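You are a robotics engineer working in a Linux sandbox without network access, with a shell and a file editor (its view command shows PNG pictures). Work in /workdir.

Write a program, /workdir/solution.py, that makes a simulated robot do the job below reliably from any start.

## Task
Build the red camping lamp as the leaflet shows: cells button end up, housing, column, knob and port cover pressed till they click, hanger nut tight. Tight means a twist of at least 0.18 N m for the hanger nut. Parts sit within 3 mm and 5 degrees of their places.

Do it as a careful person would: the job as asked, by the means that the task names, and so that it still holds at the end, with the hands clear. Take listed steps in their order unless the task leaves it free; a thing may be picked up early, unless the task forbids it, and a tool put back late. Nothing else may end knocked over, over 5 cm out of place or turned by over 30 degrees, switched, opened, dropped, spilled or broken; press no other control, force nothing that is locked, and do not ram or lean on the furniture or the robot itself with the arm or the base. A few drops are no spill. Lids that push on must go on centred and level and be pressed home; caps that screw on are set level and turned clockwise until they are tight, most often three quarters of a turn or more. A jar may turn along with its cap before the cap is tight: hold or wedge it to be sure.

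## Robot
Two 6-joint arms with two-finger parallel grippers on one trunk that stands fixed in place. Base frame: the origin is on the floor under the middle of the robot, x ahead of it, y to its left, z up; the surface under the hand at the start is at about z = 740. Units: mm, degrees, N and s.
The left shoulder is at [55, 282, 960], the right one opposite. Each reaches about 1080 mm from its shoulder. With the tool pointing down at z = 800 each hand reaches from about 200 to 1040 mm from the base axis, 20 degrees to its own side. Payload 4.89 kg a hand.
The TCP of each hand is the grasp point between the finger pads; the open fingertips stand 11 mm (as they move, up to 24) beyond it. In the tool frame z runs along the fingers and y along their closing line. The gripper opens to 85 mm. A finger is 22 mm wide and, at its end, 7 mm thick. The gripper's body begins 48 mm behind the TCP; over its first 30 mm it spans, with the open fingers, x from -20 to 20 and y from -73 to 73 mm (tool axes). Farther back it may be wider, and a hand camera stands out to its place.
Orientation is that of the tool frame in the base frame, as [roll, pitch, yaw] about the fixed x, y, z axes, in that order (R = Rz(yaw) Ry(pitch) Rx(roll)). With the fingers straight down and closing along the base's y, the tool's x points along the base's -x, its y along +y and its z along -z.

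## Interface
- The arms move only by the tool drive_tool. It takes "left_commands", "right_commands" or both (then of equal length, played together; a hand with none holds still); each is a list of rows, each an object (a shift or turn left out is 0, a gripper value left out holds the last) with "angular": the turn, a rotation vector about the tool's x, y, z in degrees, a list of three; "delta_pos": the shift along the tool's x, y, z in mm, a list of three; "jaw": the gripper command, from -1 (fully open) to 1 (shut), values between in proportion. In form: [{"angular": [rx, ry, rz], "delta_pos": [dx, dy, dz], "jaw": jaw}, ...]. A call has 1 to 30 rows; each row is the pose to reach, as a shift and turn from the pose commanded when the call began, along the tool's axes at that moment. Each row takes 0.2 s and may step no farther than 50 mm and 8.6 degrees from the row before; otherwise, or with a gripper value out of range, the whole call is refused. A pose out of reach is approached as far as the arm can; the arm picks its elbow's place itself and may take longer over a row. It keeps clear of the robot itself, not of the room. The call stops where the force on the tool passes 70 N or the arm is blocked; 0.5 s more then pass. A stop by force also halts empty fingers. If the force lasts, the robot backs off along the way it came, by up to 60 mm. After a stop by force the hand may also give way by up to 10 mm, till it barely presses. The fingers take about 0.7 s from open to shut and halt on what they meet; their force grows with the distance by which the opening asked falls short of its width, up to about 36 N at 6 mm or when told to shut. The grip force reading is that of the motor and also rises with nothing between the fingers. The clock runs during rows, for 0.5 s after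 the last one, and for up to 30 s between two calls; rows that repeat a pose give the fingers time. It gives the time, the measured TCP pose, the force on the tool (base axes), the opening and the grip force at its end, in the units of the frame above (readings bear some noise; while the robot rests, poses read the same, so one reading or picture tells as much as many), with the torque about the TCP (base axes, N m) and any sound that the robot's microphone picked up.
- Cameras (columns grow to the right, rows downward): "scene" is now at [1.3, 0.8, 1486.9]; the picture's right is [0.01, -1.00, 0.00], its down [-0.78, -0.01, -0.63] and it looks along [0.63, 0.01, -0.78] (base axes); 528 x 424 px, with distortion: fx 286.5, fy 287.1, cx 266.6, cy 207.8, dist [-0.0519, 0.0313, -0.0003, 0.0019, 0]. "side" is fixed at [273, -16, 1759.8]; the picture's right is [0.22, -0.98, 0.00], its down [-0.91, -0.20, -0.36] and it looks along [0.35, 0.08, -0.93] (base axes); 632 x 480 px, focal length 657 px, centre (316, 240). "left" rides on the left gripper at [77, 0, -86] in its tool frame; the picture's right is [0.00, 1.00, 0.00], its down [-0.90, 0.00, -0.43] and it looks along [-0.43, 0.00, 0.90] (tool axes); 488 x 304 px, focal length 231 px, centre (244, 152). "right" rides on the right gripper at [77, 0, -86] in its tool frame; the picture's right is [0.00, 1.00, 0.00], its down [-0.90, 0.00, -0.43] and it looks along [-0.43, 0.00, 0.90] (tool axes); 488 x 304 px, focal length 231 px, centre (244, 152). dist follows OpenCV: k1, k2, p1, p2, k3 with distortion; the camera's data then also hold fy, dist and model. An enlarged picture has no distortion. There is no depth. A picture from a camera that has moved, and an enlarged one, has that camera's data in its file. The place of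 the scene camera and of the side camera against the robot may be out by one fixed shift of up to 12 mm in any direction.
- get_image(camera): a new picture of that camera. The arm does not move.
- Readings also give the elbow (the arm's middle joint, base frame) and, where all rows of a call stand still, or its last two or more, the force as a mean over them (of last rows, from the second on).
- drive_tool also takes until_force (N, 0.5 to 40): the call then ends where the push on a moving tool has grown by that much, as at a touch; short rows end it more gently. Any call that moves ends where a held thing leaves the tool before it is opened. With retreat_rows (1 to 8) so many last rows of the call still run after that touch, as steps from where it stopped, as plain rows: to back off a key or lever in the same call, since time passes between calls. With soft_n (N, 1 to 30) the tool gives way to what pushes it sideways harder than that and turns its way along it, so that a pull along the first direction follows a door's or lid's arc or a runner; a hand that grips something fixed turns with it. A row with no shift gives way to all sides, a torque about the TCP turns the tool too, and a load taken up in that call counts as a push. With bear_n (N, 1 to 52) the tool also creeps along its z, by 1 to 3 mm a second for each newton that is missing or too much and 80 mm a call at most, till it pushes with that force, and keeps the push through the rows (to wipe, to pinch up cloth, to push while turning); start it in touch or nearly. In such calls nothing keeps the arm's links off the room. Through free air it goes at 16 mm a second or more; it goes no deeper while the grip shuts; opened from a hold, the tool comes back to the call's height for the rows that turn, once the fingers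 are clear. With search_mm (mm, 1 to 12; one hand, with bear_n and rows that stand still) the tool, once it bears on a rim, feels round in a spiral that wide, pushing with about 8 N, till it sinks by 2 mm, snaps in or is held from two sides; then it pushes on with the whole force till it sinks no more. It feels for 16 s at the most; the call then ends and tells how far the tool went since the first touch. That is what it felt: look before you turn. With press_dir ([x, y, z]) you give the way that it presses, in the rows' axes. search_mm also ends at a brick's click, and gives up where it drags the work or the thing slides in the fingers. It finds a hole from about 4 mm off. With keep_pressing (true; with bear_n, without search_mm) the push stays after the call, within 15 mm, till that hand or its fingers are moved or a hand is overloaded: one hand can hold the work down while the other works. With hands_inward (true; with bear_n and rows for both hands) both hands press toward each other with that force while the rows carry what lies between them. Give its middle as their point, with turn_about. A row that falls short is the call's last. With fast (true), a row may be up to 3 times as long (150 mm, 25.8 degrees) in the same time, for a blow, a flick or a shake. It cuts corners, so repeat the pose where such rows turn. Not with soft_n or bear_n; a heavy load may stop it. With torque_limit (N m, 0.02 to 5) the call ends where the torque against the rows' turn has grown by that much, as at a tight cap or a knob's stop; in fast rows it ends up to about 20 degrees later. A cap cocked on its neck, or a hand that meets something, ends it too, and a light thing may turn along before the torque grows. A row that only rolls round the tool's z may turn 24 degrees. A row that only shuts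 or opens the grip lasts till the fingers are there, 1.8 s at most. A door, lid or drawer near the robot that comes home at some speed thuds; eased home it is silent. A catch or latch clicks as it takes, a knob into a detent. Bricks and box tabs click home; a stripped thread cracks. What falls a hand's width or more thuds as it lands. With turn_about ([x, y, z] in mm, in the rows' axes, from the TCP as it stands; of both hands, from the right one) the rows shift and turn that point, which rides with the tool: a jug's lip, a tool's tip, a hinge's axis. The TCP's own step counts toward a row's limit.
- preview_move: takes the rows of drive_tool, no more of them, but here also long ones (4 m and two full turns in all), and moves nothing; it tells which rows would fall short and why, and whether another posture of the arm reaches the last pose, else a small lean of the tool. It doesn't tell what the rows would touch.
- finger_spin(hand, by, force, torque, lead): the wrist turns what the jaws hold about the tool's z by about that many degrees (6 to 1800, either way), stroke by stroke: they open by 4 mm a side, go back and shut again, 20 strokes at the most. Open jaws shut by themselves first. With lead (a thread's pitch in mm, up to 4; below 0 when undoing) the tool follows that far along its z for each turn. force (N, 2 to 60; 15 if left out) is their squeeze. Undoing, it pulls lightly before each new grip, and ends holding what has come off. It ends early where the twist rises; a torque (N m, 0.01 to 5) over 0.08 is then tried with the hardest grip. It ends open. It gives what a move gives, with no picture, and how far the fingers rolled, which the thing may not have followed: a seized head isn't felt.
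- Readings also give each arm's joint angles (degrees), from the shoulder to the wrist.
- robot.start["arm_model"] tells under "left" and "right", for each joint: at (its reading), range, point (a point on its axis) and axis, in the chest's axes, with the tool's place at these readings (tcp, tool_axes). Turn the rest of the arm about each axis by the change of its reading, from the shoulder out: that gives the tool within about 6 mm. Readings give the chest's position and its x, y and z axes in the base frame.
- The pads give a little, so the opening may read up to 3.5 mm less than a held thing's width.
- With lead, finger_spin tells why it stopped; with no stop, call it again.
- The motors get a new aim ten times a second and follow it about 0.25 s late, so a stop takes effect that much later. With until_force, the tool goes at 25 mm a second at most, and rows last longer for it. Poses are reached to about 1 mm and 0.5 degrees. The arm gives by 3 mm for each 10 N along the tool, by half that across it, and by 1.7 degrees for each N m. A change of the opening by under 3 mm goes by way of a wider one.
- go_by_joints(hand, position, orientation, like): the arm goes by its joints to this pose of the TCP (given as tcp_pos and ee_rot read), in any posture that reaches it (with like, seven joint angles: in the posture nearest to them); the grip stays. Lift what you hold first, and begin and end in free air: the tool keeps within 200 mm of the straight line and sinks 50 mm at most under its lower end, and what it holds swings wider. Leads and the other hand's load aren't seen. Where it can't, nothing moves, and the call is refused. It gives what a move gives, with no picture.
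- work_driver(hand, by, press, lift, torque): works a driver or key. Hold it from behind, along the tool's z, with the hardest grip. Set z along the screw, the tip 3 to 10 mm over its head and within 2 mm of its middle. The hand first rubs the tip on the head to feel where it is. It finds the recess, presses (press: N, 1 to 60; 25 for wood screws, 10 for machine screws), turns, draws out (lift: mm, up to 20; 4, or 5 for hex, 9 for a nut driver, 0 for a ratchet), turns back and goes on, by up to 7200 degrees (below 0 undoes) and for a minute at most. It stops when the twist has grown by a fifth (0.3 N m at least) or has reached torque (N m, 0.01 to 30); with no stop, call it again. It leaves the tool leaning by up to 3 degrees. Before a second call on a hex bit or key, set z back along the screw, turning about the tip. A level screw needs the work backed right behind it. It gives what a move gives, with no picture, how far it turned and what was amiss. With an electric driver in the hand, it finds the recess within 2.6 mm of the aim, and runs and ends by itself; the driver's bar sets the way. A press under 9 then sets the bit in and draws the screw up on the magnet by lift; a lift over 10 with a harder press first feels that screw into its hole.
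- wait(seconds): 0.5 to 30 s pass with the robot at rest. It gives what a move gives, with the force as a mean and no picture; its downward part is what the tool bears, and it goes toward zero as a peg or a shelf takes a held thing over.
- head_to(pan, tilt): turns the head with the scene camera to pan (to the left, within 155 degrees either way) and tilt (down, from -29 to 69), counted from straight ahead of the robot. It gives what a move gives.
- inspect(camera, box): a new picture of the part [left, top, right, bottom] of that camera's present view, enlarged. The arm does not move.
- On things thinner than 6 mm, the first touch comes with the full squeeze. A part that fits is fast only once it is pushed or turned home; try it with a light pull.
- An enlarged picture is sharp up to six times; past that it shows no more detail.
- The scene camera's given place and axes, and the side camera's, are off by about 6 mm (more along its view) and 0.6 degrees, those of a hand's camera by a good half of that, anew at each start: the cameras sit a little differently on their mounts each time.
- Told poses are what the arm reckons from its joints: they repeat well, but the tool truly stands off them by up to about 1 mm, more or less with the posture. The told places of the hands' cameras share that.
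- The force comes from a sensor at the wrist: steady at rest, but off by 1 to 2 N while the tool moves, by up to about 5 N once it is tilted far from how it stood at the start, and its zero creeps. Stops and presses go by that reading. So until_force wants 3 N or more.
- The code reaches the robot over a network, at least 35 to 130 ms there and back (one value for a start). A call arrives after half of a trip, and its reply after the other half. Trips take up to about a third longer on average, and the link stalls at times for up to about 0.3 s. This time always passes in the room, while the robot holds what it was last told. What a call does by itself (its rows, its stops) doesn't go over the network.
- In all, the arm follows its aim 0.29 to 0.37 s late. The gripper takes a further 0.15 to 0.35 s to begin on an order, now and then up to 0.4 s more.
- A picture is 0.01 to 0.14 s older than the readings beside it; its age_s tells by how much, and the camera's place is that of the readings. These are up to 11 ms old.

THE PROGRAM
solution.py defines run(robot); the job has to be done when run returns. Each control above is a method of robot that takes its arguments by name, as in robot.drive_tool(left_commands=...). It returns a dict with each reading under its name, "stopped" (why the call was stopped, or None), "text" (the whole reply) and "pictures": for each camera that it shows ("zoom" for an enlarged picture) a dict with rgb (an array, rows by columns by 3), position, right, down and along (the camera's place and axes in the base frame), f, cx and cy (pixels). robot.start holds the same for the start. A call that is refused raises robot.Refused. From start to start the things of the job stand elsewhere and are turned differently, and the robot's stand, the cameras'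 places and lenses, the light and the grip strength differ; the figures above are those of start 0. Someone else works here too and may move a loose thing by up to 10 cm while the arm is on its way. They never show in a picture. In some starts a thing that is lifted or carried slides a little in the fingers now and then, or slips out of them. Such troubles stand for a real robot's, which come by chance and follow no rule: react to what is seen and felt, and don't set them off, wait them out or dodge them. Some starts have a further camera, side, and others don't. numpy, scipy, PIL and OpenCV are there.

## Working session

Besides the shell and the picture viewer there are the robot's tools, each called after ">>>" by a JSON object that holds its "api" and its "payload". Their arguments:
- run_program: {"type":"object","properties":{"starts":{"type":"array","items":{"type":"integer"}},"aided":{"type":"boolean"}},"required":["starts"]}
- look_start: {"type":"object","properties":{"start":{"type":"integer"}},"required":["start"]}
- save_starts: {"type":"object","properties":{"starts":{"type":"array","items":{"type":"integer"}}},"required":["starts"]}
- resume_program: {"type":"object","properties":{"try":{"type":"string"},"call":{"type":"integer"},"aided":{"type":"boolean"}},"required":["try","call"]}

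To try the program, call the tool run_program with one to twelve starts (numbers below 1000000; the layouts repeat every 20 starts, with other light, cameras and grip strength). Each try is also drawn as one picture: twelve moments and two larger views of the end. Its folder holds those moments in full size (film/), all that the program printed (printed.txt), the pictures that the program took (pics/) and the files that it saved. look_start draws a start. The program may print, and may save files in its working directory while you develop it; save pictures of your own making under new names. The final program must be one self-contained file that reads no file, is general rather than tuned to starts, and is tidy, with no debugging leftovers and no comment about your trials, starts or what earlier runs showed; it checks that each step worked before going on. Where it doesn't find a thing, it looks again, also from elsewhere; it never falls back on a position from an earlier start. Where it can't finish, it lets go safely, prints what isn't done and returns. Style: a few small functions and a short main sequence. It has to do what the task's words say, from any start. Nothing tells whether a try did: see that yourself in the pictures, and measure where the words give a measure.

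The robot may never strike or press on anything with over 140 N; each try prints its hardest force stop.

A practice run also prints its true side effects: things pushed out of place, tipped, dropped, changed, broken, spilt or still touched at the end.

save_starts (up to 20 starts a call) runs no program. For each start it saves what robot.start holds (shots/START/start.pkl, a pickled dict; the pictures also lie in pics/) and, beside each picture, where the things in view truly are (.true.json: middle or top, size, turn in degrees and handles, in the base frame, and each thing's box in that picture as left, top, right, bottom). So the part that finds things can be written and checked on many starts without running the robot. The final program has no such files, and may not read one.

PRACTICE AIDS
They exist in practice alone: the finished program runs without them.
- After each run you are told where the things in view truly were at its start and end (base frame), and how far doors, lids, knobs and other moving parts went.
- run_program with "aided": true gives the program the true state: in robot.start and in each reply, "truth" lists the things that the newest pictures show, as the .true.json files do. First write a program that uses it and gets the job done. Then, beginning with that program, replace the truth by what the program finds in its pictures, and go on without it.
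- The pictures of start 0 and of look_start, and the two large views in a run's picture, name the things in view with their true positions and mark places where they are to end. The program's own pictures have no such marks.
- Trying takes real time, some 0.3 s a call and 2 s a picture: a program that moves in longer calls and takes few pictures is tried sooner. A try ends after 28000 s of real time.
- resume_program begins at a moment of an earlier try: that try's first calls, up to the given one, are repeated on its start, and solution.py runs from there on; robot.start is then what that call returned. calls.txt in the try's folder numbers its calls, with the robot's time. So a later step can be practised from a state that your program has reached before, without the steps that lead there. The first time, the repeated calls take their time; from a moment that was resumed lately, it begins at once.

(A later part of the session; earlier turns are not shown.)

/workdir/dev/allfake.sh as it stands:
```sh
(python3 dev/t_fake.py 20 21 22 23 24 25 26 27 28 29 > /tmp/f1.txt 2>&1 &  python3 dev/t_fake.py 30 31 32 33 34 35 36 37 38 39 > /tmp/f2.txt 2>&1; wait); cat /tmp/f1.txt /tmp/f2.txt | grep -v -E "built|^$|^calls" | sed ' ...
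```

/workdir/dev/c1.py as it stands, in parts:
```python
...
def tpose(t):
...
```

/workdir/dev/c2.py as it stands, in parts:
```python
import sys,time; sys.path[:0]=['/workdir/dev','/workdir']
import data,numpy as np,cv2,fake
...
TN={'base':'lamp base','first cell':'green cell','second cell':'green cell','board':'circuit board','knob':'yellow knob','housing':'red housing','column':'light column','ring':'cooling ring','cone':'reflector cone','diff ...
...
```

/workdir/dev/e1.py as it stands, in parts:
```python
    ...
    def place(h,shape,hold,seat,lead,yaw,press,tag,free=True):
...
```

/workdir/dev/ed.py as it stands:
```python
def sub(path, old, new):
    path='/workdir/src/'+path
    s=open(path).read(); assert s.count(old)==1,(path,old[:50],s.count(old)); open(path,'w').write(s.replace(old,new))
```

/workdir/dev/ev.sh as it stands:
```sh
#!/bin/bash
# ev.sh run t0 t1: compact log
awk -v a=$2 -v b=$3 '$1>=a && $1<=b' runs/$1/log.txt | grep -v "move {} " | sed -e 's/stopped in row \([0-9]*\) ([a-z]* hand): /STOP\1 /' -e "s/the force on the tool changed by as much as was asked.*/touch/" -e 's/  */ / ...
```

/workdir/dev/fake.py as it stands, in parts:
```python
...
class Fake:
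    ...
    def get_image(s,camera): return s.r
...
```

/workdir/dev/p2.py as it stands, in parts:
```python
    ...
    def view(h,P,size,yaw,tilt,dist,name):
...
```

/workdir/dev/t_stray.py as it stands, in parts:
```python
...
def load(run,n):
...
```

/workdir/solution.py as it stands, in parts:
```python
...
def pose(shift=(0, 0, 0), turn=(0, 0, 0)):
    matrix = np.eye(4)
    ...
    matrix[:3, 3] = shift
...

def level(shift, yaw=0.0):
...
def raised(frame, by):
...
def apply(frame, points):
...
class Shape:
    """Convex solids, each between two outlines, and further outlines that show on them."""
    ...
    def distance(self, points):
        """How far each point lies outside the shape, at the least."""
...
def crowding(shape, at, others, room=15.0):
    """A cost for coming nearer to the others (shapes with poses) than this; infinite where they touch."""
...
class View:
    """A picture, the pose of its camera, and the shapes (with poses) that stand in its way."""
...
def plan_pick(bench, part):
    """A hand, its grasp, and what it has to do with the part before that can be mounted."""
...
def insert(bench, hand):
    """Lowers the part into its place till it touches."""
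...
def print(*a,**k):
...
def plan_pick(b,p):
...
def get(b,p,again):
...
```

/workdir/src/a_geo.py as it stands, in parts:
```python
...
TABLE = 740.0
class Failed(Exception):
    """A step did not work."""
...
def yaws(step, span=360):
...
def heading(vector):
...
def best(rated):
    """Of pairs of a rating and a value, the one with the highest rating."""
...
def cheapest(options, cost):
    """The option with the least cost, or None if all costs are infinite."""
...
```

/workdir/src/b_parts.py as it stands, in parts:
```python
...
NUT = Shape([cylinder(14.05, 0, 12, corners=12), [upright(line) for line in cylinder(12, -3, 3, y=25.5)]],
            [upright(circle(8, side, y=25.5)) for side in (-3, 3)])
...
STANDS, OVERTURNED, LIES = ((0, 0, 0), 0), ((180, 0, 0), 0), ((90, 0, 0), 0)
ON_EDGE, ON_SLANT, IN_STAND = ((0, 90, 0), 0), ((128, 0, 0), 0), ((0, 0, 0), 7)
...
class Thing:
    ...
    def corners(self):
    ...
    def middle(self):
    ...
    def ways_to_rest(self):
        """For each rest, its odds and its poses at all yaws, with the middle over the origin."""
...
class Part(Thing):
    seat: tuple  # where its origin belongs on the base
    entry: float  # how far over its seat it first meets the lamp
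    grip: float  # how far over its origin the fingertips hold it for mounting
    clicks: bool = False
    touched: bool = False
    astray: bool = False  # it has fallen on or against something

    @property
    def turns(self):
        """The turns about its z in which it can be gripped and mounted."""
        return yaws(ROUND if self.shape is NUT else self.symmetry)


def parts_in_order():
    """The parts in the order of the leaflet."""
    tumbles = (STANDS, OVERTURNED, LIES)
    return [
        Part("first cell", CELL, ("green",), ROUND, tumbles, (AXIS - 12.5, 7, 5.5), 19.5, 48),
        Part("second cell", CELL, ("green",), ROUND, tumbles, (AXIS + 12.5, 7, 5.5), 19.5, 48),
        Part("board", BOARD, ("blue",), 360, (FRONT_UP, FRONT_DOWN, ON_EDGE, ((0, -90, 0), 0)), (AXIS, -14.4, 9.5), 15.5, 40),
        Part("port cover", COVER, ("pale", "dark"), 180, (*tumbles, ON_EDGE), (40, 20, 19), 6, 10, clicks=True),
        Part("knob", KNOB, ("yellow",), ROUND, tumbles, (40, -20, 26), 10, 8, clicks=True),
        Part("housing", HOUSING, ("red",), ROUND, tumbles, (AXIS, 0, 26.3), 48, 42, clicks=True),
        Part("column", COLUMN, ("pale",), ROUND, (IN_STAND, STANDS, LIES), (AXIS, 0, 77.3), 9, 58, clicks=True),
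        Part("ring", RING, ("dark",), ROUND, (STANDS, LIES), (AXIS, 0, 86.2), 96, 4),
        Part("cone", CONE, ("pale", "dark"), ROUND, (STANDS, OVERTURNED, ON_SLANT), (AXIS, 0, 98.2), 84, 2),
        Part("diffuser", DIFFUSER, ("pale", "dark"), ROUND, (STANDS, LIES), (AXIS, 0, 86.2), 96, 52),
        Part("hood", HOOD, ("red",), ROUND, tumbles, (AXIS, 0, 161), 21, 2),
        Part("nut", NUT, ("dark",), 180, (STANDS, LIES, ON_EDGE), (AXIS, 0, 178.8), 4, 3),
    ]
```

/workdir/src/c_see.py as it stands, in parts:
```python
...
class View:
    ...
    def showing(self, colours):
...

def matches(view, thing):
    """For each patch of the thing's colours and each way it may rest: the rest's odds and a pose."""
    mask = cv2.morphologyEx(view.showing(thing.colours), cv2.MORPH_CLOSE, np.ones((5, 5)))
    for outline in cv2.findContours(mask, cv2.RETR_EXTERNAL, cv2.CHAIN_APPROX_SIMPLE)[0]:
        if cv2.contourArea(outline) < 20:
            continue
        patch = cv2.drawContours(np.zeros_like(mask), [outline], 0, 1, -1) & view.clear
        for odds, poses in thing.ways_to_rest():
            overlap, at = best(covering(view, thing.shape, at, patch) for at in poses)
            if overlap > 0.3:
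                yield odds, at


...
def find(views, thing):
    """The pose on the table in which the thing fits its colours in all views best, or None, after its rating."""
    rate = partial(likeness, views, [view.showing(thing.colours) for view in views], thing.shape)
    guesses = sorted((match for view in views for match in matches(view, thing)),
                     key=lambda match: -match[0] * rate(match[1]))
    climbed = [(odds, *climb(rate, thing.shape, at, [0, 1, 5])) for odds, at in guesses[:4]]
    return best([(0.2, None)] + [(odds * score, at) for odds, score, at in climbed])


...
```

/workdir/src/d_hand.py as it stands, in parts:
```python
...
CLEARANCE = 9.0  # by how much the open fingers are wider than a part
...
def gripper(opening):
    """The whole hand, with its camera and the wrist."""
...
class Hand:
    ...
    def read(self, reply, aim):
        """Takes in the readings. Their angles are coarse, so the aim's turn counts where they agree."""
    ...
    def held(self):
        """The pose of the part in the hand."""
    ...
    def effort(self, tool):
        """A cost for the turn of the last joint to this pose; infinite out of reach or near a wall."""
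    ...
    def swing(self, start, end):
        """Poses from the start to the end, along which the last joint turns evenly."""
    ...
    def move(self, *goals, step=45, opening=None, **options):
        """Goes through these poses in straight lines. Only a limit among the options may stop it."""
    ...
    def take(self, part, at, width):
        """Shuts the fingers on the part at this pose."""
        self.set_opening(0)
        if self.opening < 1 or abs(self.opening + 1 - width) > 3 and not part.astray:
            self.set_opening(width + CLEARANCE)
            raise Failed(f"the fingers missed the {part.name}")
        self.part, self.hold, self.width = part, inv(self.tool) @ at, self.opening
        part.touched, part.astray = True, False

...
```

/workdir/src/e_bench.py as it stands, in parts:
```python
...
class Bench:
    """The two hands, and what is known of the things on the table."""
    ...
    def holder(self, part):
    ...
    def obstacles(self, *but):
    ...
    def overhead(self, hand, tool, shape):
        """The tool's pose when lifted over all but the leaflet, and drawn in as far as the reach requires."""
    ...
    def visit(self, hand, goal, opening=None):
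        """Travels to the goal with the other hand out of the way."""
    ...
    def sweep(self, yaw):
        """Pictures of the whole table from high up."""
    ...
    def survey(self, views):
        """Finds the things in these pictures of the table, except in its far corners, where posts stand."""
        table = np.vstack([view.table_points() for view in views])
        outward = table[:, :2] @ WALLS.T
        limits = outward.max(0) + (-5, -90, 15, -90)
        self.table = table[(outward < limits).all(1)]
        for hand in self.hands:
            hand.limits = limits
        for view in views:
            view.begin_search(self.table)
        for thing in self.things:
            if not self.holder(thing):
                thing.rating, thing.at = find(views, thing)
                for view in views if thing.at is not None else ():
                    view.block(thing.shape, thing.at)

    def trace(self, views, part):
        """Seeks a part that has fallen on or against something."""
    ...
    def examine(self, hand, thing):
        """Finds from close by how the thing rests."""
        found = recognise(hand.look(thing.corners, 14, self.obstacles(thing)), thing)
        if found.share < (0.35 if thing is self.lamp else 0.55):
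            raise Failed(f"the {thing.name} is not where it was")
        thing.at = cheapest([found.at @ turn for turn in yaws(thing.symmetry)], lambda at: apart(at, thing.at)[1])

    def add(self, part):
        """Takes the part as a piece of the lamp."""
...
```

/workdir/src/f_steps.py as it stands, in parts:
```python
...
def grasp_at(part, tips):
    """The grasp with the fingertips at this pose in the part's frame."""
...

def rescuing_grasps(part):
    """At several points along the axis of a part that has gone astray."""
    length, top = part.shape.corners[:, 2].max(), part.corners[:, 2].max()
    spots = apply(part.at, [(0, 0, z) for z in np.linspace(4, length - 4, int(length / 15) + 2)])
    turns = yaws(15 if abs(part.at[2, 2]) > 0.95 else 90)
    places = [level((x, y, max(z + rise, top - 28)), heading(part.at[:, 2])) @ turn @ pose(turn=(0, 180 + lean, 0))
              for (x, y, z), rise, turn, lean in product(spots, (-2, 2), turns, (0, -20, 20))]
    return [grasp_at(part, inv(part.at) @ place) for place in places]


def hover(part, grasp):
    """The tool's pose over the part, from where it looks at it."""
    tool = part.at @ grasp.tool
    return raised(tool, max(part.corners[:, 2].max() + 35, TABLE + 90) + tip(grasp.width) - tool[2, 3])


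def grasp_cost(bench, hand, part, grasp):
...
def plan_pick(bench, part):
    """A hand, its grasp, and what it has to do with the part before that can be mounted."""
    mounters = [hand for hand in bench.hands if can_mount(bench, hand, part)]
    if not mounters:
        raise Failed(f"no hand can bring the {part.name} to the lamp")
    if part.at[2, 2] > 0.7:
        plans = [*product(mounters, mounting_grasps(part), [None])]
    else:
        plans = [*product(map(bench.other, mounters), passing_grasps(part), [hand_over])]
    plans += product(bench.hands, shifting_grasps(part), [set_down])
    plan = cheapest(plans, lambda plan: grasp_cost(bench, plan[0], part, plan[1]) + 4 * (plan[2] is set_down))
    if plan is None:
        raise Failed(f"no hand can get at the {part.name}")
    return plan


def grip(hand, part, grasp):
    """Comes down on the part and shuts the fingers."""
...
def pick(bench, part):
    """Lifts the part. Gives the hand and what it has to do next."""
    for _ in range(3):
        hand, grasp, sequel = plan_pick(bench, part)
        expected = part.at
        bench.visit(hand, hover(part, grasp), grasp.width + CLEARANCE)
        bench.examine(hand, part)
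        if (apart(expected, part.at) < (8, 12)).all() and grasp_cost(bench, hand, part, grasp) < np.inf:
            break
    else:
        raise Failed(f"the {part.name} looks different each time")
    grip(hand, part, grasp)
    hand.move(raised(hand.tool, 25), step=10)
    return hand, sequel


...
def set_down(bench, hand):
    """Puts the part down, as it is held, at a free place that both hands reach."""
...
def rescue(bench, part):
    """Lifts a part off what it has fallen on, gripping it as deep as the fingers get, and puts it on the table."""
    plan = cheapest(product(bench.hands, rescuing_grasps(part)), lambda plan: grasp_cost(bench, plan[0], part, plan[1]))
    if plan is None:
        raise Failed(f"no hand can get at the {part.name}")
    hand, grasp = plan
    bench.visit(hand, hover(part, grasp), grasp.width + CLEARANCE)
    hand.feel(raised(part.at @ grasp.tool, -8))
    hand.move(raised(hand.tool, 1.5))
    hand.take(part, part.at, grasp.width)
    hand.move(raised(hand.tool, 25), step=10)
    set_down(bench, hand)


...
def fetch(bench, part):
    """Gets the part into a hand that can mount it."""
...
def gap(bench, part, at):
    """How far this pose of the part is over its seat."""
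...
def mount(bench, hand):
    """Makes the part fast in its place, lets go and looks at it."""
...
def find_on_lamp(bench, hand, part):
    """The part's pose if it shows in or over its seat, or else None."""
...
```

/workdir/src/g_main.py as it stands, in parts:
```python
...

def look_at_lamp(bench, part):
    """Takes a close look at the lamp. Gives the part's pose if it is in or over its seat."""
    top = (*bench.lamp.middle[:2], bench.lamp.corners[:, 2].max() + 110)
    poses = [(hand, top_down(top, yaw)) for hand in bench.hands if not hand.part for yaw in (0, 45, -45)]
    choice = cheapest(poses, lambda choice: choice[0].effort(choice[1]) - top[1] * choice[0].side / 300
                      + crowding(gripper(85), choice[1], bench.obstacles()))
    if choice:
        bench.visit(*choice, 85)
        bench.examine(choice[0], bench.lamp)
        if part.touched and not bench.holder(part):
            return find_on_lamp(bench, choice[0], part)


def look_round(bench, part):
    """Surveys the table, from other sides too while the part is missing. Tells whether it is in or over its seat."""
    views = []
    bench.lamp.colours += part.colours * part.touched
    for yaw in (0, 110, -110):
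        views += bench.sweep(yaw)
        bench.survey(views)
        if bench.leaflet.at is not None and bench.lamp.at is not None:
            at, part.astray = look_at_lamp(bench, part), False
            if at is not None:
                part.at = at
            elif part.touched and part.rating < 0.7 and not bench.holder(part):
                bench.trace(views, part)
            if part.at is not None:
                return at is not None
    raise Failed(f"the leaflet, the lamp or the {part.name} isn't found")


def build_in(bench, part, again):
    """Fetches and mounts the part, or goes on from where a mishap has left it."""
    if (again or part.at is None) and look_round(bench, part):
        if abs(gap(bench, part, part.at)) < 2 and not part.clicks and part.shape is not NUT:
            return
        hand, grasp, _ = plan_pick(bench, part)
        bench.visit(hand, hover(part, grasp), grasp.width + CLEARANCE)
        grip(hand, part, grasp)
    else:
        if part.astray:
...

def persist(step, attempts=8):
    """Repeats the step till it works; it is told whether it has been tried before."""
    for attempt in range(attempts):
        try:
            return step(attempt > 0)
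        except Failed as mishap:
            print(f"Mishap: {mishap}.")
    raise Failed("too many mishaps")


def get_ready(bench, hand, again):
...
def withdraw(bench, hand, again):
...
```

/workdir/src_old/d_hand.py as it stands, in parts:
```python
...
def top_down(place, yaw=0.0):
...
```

View /workdir/pics/a.png

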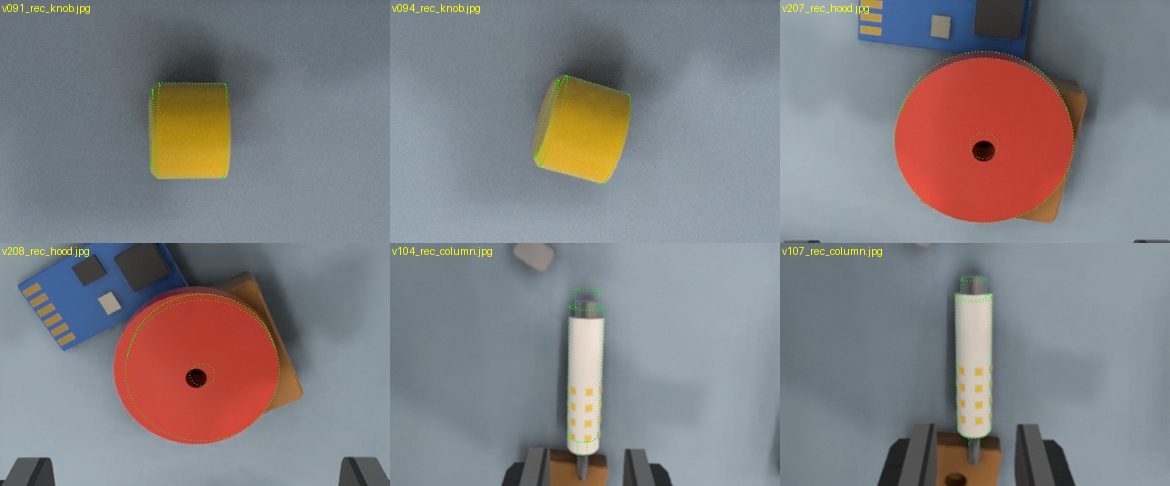

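```bash
cd /workdir; cat > /tmp/p.py <<'E'
import sys; sys.path.insert(0,'/workdir/dev')
from ed import sub
sub('e_bench.py','(0.35 if thing is self.lamp else 0.55)','(0.35 if thing is self.lamp else 0.47)')
sub('b_parts.py','(STANDS, LIES, ON_EDGE)','(STANDS, LIES, ON_EDGE, ((113, 0, 0), 0))')
E
python3 /tmp/p.py; ./mk.sh final; cat > dev/t_reach.py <<'E'
import sys,time,pickle; sys.path[:0]=['/workdir','/workdir/dev']
import solution as S, fake, numpy as np, data
from c1 import tpose
from c2 import TN
sets=data.sets()
def scene(s,i):
    b=S.Bench(fake.Fake(s%20))
    for th in b.things:
        ts=[t for t in sets[s]['truth'] if t['name']==TN.get(th.name,th.name)]
        if not ts: continue
        t=ts[th.name=='second cell']; th.at=tpose(t)
        if t['tilt']>45 and th.name=='port cover': th.at[2,3]+=S.TABLE-th.corners[:,2].min()
    right={1:-626,4:-626,6:-626,2:-682,3:-682,7:-682,12:-682}.get(s%20,-575); back=1018 if right==-682 else 1068
    for h in b.hands:
        h.limits=np.array([-right-5,back-right-170,back+15,back+right+1160-90]); h.tool=h.home
    for p in b.parts[:i]: p.at=b.lamp.at@S.pose(p.seat); b.add(p)
    return b,b.parts[i]
def case(seed):
    rng=np.random.default_rng(seed); s=20+rng.integers(20); i=seed%12; b,p=scene(s,i); home=p.middle[:2]
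    ways=list(p.ways_to_rest()); ways=[w for w,r in zip(ways,p.rests) if r[1]==0]
    k=rng.integers(len(ways))
    while 1:
        u=rng.uniform(); c=home*u+b.lamp.at[:2,3]*(1-u)+rng.normal(0,55,2)
        p.at=S.level((*c,0),rng.uniform(0,360))@ways[k][1][0]
        if c[0]>360 and S.crowding(p.shape,p.at,b.obstacles(p),2)<np.inf: return b,p,s,k
if __name__=='__main__':
  for seed in (range(int(sys.argv[1]),int(sys.argv[2])) if sys.argv[1]!='only' else map(int,sys.argv[2:])):
    b,p,s,k=case(seed)
    try: h,g,q=S.plan_pick(b,p); r=q.__name__ if q else 'direct'
    except S.Failed as e: r='NONE'
    near=sorted((round(min(o.shape.distance(S.apply(S.inv(o.at)@p.at,p.shape.points)))),o.name.split()[-1]) for o in b.things if o is not p and o.at is not None)[:2]
    print(seed,s,p.name.split()[-1],k,r,near,flush=True)
E
time (python3 dev/t_reach.py 0 300 > /tmp/r1.txt & python3 dev/t_reach.py 300 600 > /tmp/r2.txt; wait); cat /tmp/r1.txt /tmp/r2.txt | awk '{print $5}' | sort | uniq -c; grep -h NONE /tmp/r[12].txt | sort -k3
```

```text
     24 NONE
    171 direct
    306 hand_over
     99 set_down
386 26 board 0 NONE [(1, 'base'), (7, 'diffuser')]
566 32 board 3 NONE [(12, 'leaflet'), (17, 'cover')]
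194 38 board 3 NONE [(19, 'cover'), (19, 'stand')]
294 22 column 1 NONE [(19, 'base'), (34, 'hood')]
3 36 cover 0 NONE [(10, 'base'), (24, 'stand')]
111 29 cover 0 NONE [(5, 'base'), (41, 'hood')]
555 28 cover 0 NONE [(7, 'base'), (25, 'hood')]
567 26 cover 2 NONE [(2, 'stand'), (54, 'hood')]
123 20 cover 2 NONE [(4, 'base'), (67, 'hood')]
531 30 cover 3 NONE [(16, 'base'), (45, 'hood')]
370 26 hood 2 NONE [(4, 'base'), (56, 'stand')]
448 35 knob 0 NONE [(3, 'base'), (10, 'stand')]
124 37 knob 2 NONE [(10, 'hood'), (11, 'base')]
4 34 knob 2 NONE [(4, 'base'), (37, 'hood')]
227 28 nut 1 NONE [(11, 'stand'), (20, 'base')]
71 39 nut 1 NONE [(12, 'base'), (75, 'stand')]
335 22 nut 1 NONE [(38, 'leaflet'), (77, 'base')]
359 29 nut 1 NONE [(52, 'leaflet'), (141, 'base')]
503 25 nut 1 NONE [(9, 'base'), (192, 'stand')]
467 23 nut 2 NONE [(12, 'stand'), (78, 'base')]
515 22 nut 2 NONE [(31, 'base'), (32, 'stand')]
107 22 nut 2 NONE [(6, 'base'), (85, 'stand')]
491 27 nut 3 NONE [(2, 'stand'), (89, 'base')]
203 26 nut 3 NONE [(21, 'base'), (70, 'leaflet')]
real	2m41.259s
user	5m3.995s
sys	0m1.332s
```

```bash
cd /workdir; cat > /tmp/p.py <<'E'
import sys; sys.path.insert(0,'/workdir/dev')
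from ed import sub
s=open('/workdir/src/f_steps.py').read()
a=s.index('def rescuing_grasps'); b=s.index('def hover')
new='''def rescuing_grasps(part):
    """From any side, at several points along the axis of a part that has gone astray or lies in a tight place."""
    length, top = part.shape.corners[:, 2].max(), part.corners[:, 2].max()
    spots = apply(part.at, [(0, 0, z) for z in np.linspace(4, length - 4, int(length / 15) + 2)])
    spots = [(x, y, max(z + rise, top - 28)) for (x, y, z), rise in product(spots, (-2, 3))]
    places = [level((x, y, max(z, TABLE + 1.2 + abs(lean) / 5.5)), heading(part.at[:, 2])) @ turn
              @ pose(turn=(0, 180 + lean, 0))
              for (x, y, z), turn, lean in product(spots, yaws(15), (0, -20, 20, -35, 35, -50, 50))]
    return [grasp_at(part, inv(part.at) @ place) for place in places]


'''
open('/workdir/src/f_steps.py','w').write(s[:a]+new+s[b:])
s=open('/workdir/dev/t_reach.py').read()
s=s.replace("except S.Failed as e: r='NONE'","""except S.Failed as e:
        t0=time.time(); pl=S.cheapest(S.product(b.hands,S.rescuing_grasps(p)),lambda pl:S.grasp_cost(b,pl[0],p,pl[1]))
        r='NONE' if pl is None else f'rescue w{pl[1].width:.0f} d{pl[1].depth:.0f} lean{np.degrees(np.arccos(-(p.at@pl[1].tool)[2,2])):.0f} cost{S.grasp_cost(b,pl[0],p,pl[1]):.0f} cpu{time.time()-t0:.0f}'""")
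open('/workdir/dev/t_reach.py','w').write(s)
E
python3 /tmp/p.py; ./mk.sh final; grep -h NONE /tmp/r[12].txt | sort -k3 | awk '{print $1}' > /tmp/none.txt; python3 dev/t_reach.py only $(cat /tmp/none.txt)
```

```text
386 26 board 0 rescue w34 d3 lean0 cost16 cpu0 [(1, 'base'), (7, 'diffuser')]
566 32 board 3 rescue w7 d17 lean0 cost0 cpu2 [(12, 'leaflet'), (17, 'cover')]
194 38 board 3 rescue w7 d17 lean0 cost-1 cpu1 [(19, 'cover'), (19, 'stand')]
294 22 column 1 rescue w18 d6 lean0 cost1 cpu2 [(19, 'base'), (34, 'hood')]
3 36 cover 0 rescue w19 d11 lean0 cost4 cpu4 [(10, 'base'), (24, 'stand')]
111 29 cover 0 rescue w18 d11 lean20 cost5 cpu6 [(5, 'base'), (41, 'hood')]
555 28 cover 0 rescue w19 d12 lean20 cost5 cpu6 [(7, 'base'), (25, 'hood')]
567 26 cover 2 rescue w22 d5 lean20 cost5 cpu1 [(2, 'stand'), (54, 'hood')]
123 20 cover 2 rescue w17 d3 lean0 cost8 cpu1 [(4, 'base'), (67, 'hood')]
531 30 cover 3 rescue w15 d10 lean20 cost3 cpu1 [(16, 'base'), (45, 'hood')]
370 26 hood 2 rescue w21 d23 lean20 cost4 cpu1 [(4, 'base'), (56, 'stand')]
448 35 knob 0 NONE [(3, 'base'), (10, 'stand')]
124 37 knob 2 NONE [(10, 'hood'), (11, 'base')]
4 34 knob 2 NONE [(4, 'base'), (37, 'hood')]
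227 28 nut 1 rescue w24 d7 lean20 cost4 cpu2 [(11, 'stand'), (20, 'base')]
71 39 nut 1 rescue w40 d5 lean20 cost4 cpu2 [(12, 'base'), (75, 'stand')]
335 22 nut 1 rescue w40 d5 lean0 cost1 cpu1 [(38, 'leaflet'), (77, 'base')]
359 29 nut 1 rescue w24 d5 lean0 cost1 cpu0 [(52, 'leaflet'), (141, 'base')]
503 25 nut 1 rescue w24 d7 lean20 cost3 cpu2 [(9, 'base'), (192, 'stand')]
467 23 nut 2 rescue w6 d14 lean0 cost0 cpu1 [(12, 'stand'), (78, 'base')]
515 22 nut 2 rescue w6 d14 lean20 cost1 cpu2 [(31, 'base'), (32, 'stand')]
107 22 nut 2 rescue w6 d9 lean35 cost8 cpu2 [(6, 'base'), (85, 'stand')]
491 27 nut 3 rescue w28 d10 lean0 cost-0 cpu0 [(2, 'stand'), (89, 'base')]
203 26 nut 3 rescue w28 d10 lean0 cost2 cpu1 [(21, 'base'), (70, 'leaflet')]
```

```bash
cd /workdir; cat > /tmp/p.py <<'E'
import sys; sys.path.insert(0,'/workdir/dev')
from ed import sub
sub('c_see.py','''    """The pose on the table in which the thing fits its colours in all views best, or None, after its rating."""
    rate = partial(likeness, views, [view.showing(thing.colours) for view in views], thing.shape)
    guesses = sorted((match for view in views for match in matches(view, thing)),
                     key=lambda match: -match[0] * rate(match[1]))
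''','''    """The rating and the pose on the table, or None, in which the thing fits its colours in all views best."""
    rate = partial(likeness, views, [view.showing(thing.colours) for view in views], thing.shape)
    guesses = [match for view in views for match in matches(view, thing)]
    guesses += [] if thing.at is None else [(1.6, thing.at)]
    guesses.sort(key=lambda guess: -guess[0] * rate(guess[1]))
''')
sub('c_see.py','return best([(0.2, None)] + [(odds','return best([(FAINT, None)] + [(odds')
sub('c_see.py','''def matches(view, thing):''','''FAINT = 0.2  # a rating at which a thing counts as not found


def matches(view, thing):''')
sub('e_bench.py','''        for thing in self.things:
            if not self.holder(thing):
                thing.rating''','''        for thing in sorted(self.things, key=lambda thing: thing.at is None):
            if not self.holder(thing):
                thing.rating''')
sub('b_parts.py','''    touched: bool = False
''','''    touched: bool = False
    tried: bool = False  # a hand has set out for it and not got it
''')
sub('d_hand.py','part.touched, part.astray = True, False','part.touched, part.tried, part.astray = True, False, False')
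s=open('/workdir/src/g_main.py').read()
a=s.index('def look_at_lamp'); b=s.index('def persist')
new='''def look_at_lamp(bench, part):
    """Takes a close look at the lamp. Gives the part's pose if it is in or over its seat."""
    top = (*bench.lamp.middle[:2], bench.lamp.corners[:, 2].max() + 110)
    poses = [(hand, top_down(top, yaw)) for hand in bench.hands if not hand.part for yaw in (0, 45, -45)]
    choice = cheapest(poses, lambda choice: choice[0].effort(choice[1]) - top[1] * choice[0].side / 300
                      + crowding(gripper(85), choice[1], bench.obstacles()))
    if choice:
        bench.visit(*choice, 85)
        bench.examine(choice[0], bench.lamp)
        if part.touched and not bench.holder(part):
            return find_on_lamp(bench, choice[0], part)


def look_round(bench, part):
    """Surveys the table, from other sides too while the part is missing. Tells whether it is in or over its seat."""
    views, in_vain = [], part.middle if part.tried and part.at is not None else np.inf
    bench.lamp.colours += part.colours * part.touched
    for yaw in (0, 110, -110):
        views += bench.sweep(yaw)
        part.at, part.astray = None, False
        bench.survey(views)
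        if bench.leaflet.at is None or bench.lamp.at is None:
            continue
        at = look_at_lamp(bench, part)
        if at is not None or bench.holder(part):
            part.at = at
            return at is not None
        if part.at is not None and norm(part.middle - in_vain) < 15:
            part.rating, part.at = FAINT, None
        if part.rating < 0.5 and (part.touched or part.tried):
            bench.trace(views, part)
        if part.at is not None:
            return False
    raise Failed(f"the leaflet, the lamp or the {part.name} isn't found")


def build_in(bench, part, attempt):
    """Fetches and mounts the part, or goes on from where a mishap has left it."""
    if (attempt or part.at is None) and look_round(bench, part):
        if abs(gap(bench, part, part.at)) < 2 and not part.clicks and part.shape is not NUT:
            return
        hand, grasp, _ = plan_pick(bench, part)
        bench.visit(hand, hover(part, grasp), grasp.width + CLEARANCE)
        grip(hand, part, grasp)
    else:
        if part.astray:
            rescue(bench, part)
            look_round(bench, part)
        if bench.holder(part) and attempt > 1:
            set_down(bench, bench.holder(part))
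        if not bench.holder(part):
            fetch(bench, part)
        insert(bench, bench.holder(part))
    mount(bench, bench.holder(part))


'''
open('/workdir/src/g_main.py','w').write(s[:a]+new+s[b:])
E
python3 /tmp/p.py; grep -n "again\|attempt" src/g_main.py
```

```text
39:def build_in(bench, part, attempt):
41:    if (attempt or part.at is None) and look_round(bench, part):
51:        if bench.holder(part) and attempt > 1:
59:def persist(step, attempts=8):
61:    for attempt in range(attempts):
63:            return step(attempt > 0)
69:def get_ready(bench, hand, again):
70:    hand.home = raised(hand.home, 15 * again)
75:def withdraw(bench, hand, again):
```

```bash
cd /workdir; cat > /tmp/p.py <<'E'
import sys; sys.path.insert(0,'/workdir/dev')
from ed import sub
sub('g_main.py','''            part.rating, part.at = FAINT, None
        if part.rating < 0.5 and (part.touched or part.tried):
''','''            part.rating, part.at, part.touched = FAINT, None, True
        if part.touched and part.rating < 0.4:
''')
sub('g_main.py','''            rescue(bench, part)
            look_round(bench, part)
''','''            rescue(bench, part)
            raise Failed(f"the {part.name} had to be put back on the table")
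''')
sub('g_main.py','''def persist(step, attempts=8):
    """Repeats the step till it works; it is told whether it has been tried before."""''','''def persist(step, attempts=12):
    """Repeats the step till it works; it is told how often it has been tried before."""''')
sub('g_main.py','step(attempt > 0)','step(attempt)')
sub('g_main.py','''def get_ready(bench, hand, again):
    hand.home = raised(hand.home, 15 * again)''','''def get_ready(bench, hand, attempt):
    hand.home[2, 3] = 1000 + 15 * attempt''')
sub('g_main.py','def withdraw(bench, hand, again):','def withdraw(bench, hand, attempt):')
sub('f_steps.py','''    plan = cheapest(plans, lambda plan: grasp_cost(bench, plan[0], part, plan[1]) + 4 * (plan[2] is set_down))
    if plan is None:''','''    plan = None if part.astray else cheapest(plans, cost)
    plan = plan or cheapest(product(bench.hands, rescuing_grasps(part), [set_down]), cost)
    if plan is None:''')
sub('f_steps.py','''before that can be mounted."""
''','''before that can be mounted."""
    def cost(plan):
        return grasp_cost(bench, plan[0], part, plan[1]) + 4 * (plan[2] is set_down)

''')
sub('f_steps.py','''    plan = cheapest(product(bench.hands, rescuing_grasps(part)), lambda plan: grasp_cost(bench, plan[0], part, plan[1]))
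    if plan is None:
        raise Failed(f"no hand can get at the {part.name}")
    hand, grasp = plan
''','''    part.tried = False
    hand, grasp, _ = plan_pick(bench, part)
''')
sub('f_steps.py','''    """Lifts the part. Gives the hand and what it has to do next."""
''','''    """Lifts the part. Gives the hand and what it has to do next."""
    part.tried = True
''')
E
python3 /tmp/p.py; ./mk.sh final; cat > dev/t_surv.py <<'E'
import sys,time; sys.path[:0]=['/workdir','/workdir/dev']
import solution as S, numpy as np, t_stray as T, pickle
for a in sys.argv[1:]:
    run,n=a.split(':'); d=pickle.load(open(f'/workdir/runs/{run}/survey{int(n):02d}.pkl','rb'))
    views=[S.View(p,c,[(S.Shape(so),a) for so,a in bl]) for p,c,bl in d['views']]
    b=S.Bench(T.fake.Fake(0)); p=next(p for p in b.parts if p.name==d['part'])
    for t in b.things: t.at=d['things'].get(t.name,(None,))[0]
    old={t:t.at is not None and t.middle for t in b.things}; p.at=None
    b.survey(views); tr=list((d['truth'] or {}).values())
    print(a,p.name,'rating',round(p.rating,2),p.at is not None and (p.middle.round(),np.degrees(np.arccos(p.at[2,2].clip(-1,1))).round()),'truth',[(t['centre'],t['tilt']) for t in tr],
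      'moved',[t.name for t in b.things if t is not p and (t.at is None or S.norm(t.middle-old[t])>10)],'low',[(t.name,round(t.rating,2)) for t in b.things if t.rating<.7 and t is not p])
E
ls runs/030_start*/*.pkl | wc -l; (python3 dev/t_surv.py 030_start24:{1,2,4,5,6,7,8,9,10,11,13} > /tmp/s1.txt 2>&1 & python3 dev/t_surv.py 030_start33:{1,2,3,6,7,8,9,12,13,15} > /tmp/s2.txt 2>&1; wait); cat /tmp/s[12].txt | sed 's/np.float64//g; s/array//g; s/  */ /g'
```

```text
30
030_start24:1 knob rating 0.69 (([452., 26., 747.]), (0.0)) truth [([452.0, 26.0, 748.0], 0)] moved [] low []
030_start24:2 column rating 0.59 (([486., -1., 749.]), (90.0)) truth [([485.0, -13.0, 754.0], 84)] moved [] low []
030_start24:4 column rating 0.38 (([ 524., -200., 749.]), (90.0)) truth [([524.0, -204.0, 749.0], 90)] moved [] low [('diffuser', (0.68))]
030_start24:5 column rating 0.38 (([ 523., -201., 749.]), (90.0)) truth [([524.0, -204.0, 749.0], 90)] moved [] low [('diffuser', (0.69))]
030_start24:6 column rating 0.55 (([ 520., -178., 749.]), (90.0)) truth [([524.0, -204.0, 749.0], 90)] moved [] low []
030_start24:7 cone rating 0.26 (([447., 200., 750.]), (0.0)) truth [([450.0, 199.0, 756.0], 126)] moved [] low []
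030_start24:8 cone rating 0.57 (([473., 251., 750.]), (0.0)) truth [([477.0, 253.0, 749.0], 0)] moved [] low []
030_start24:9 diffuser rating 0.45 (([413., 0., 766.]), (90.0)) truth [([415.0, 1.0, 766.0], 90)] moved [] low []
030_start24:10 diffuser rating 0.64 (([503., 56., 766.]), (90.0)) truth [([502.0, 57.0, 766.0], 90)] moved [] low [('port cover', (0.42))]
030_start24:11 nut rating 0.31 (([674., 200., 759.]), (0.0)) truth [([509.0, 100.0, 750.0], 113)] moved ['column stand'] low [('column stand', 0.2)]
030_start24:13 nut rating 0.31 (([673., 201., 759.]), (0.0)) truth [([509.0, 100.0, 750.0], 113)] moved ['cone', 'column stand'] low [('column stand', 0.2)]
030_start33:1 first cell rating 0.2 False truth [([538.0, 18.0, 777.0], 80), ([487.0, 180.0, 749.0], 90)] moved [] low []
030_start33:2 port cover rating 0.67 (([452., -54., 748.]), (0.0)) truth [([453.0, -55.0, 746.0], 90)] moved [] low []
030_start33:3 knob rating 0.68 (([ 372., -104., 747.]), (0.0)) truth [([374.0, -105.0, 750.0], 86)] moved [] low []
030_start33:6 housing rating 0.65 (([459., -88., 769.]), (90.0)) truth [([462.0, -88.0, 775.0], 101)] moved ['hood'] low []
030_start33:7 column rating 0.39 (([562., -9., 799.]), (0.0)) truth [([561.0, -11.0, 818.0], 0)] moved [] low []
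030_start33:8 column rating 0.55 (([478., 447., 749.]), (90.0)) truth [([479.0, 448.0, 749.0], 90)] moved [] low []
030_start33:9 ring rating 0.2 False truth [([513.0, 17.0, 775.0], 11)] moved ['cone', 'port cover'] low []
030_start33:12 cone rating 0.2 False truth [([401.0, 215.0, 749.0], 0)] moved ['port cover'] low [('ring', (0.53))]
030_start33:13 cone rating 0.2 False truth [([401.0, 215.0, 749.0], 0)] moved ['port cover'] low [('ring', (0.52))]
030_start33:15 diffuser rating 0.53 (([673., 106., 766.]), (90.0)) truth [] moved ['cone', 'port cover'] low [('first cell', (0.59)), ('ring', (0.51)), ('cone', (0.26)), ('port cover', (0.33))]
```

```bash
cd /workdir; cat > dev/e11.py <<'E'
TN={'base':'lamp base','first cell':'green cell','second cell':'green cell','board':'circuit board','knob':'yellow knob','housing':'red housing','column':'light column','ring':'cooling ring','cone':'reflector cone','diffuser':'white diffuser','hood':'red hood','nut':'hanger nut'}
_drop={}; _tv=Bench.travel
def _travel(b,h,goal,opening=None):
    p=h.part
    if p and p.name not in _drop:
        rng=np.random.default_rng(int(abs(h.robot.start['left_tcp_pos'][0])*10)+b.parts.index(p)+__OFF__*100)
        _drop[p.name]=1
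        if rng.uniform()<__P__:
            path=h.swing(b.overhead(h,h.tool,h.bulk),b.overhead(h,goal,h.bulk)); k=int(rng.uniform()*len(path))
            _tv(b,h,path[max(0,k-1)]); w=h.opening; z=h.held[2,3]-TABLE; h.part=None
            h.move(*path[k:k+3],opening=w+14); h.robot.wait(seconds=2)
            tr={}; globals()["_truth"]=tr
            for c in('scene',h.name):
                for t in h.robot.get_image(camera=c)['truth']:
                    if t['name']==TN.get(p.name,p.name): tr[tuple(t['centre'])]=t
            print('DROP',p.name,'from',round(z),*[f"{[round(x) for x in t['centre'][:2]]} z{t['centre'][2]-740:.0f} tilt{t['tilt']}" for t in tr.values()])
            raise Failed('dropped')
    _tv(b,h,goal,opening)
Bench.travel=_travel
E
./mk.sh; bash dev/allfake.sh | cut -c1-200 | grep -c "Mishap\|Error\|Not mounted"; grep -c "lamp is built" /tmp/f1.txt /tmp/f2.txt; ./mk.sh dev/e11.py OFF=0 P=1.0; sed -n 1,60p src/g_main.py
```

```text
0
/tmp/f1.txt:10
/tmp/f2.txt:10
# ---------------------------------------------------------------- the job

def look_at_lamp(bench, part):
    """Takes a close look at the lamp. Gives the part's pose if it is in or over its seat."""
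    top = (*bench.lamp.middle[:2], bench.lamp.corners[:, 2].max() + 110)
    poses = [(hand, top_down(top, yaw)) for hand in bench.hands if not hand.part for yaw in (0, 45, -45)]
    choice = cheapest(poses, lambda choice: choice[0].effort(choice[1]) - top[1] * choice[0].side / 300
                      + crowding(gripper(85), choice[1], bench.obstacles()))
    if choice:
        bench.visit(*choice, 85)
        bench.examine(choice[0], bench.lamp)
        if part.touched and not bench.holder(part):
            return find_on_lamp(bench, choice[0], part)


def look_round(bench, part):
    """Surveys the table, from other sides too while the part is missing. Tells whether it is in or over its seat."""
    views, in_vain = [], part.middle if part.tried and part.at is not None else np.inf
    bench.lamp.colours += part.colours * part.touched
    for yaw in (0, 110, -110):
        views += bench.sweep(yaw)
        part.at, part.astray = None, False
        bench.survey(views)
        if bench.leaflet.at is None or bench.lamp.at is None:
            continue
        at = look_at_lamp(bench, part)
        if at is not None or bench.holder(part):
            part.at = at
            return at is not None
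        if part.at is not None and norm(part.middle - in_vain) < 15:
            part.rating, part.at, part.touched = FAINT, None, True
        if part.touched and part.rating < 0.4:
            bench.trace(views, part)
        if part.at is not None:
            return False
    raise Failed(f"the leaflet, the lamp or the {part.name} isn't found")


def build_in(bench, part, attempt):
    """Fetches and mounts the part, or goes on from where a mishap has left it."""
    if (attempt or part.at is None) and look_round(bench, part):
        if abs(gap(bench, part, part.at)) < 2 and not part.clicks and part.shape is not NUT:
            return
        hand, grasp, _ = plan_pick(bench, part)
        bench.visit(hand, hover(part, grasp), grasp.width + CLEARANCE)
        grip(hand, part, grasp)
    else:
        if part.astray:
            rescue(bench, part)
            raise Failed(f"the {part.name} had to be put back on the table")
        if bench.holder(part) and attempt > 1:
            set_down(bench, bench.holder(part))
        if not bench.holder(part):
            fetch(bench, part)
        insert(bench, bench.holder(part))
    mount(bench, bench.holder(part))


def persist(step, attempts=12):
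    """Repeats the step till it works; it is told how often it has been tried before."""
```

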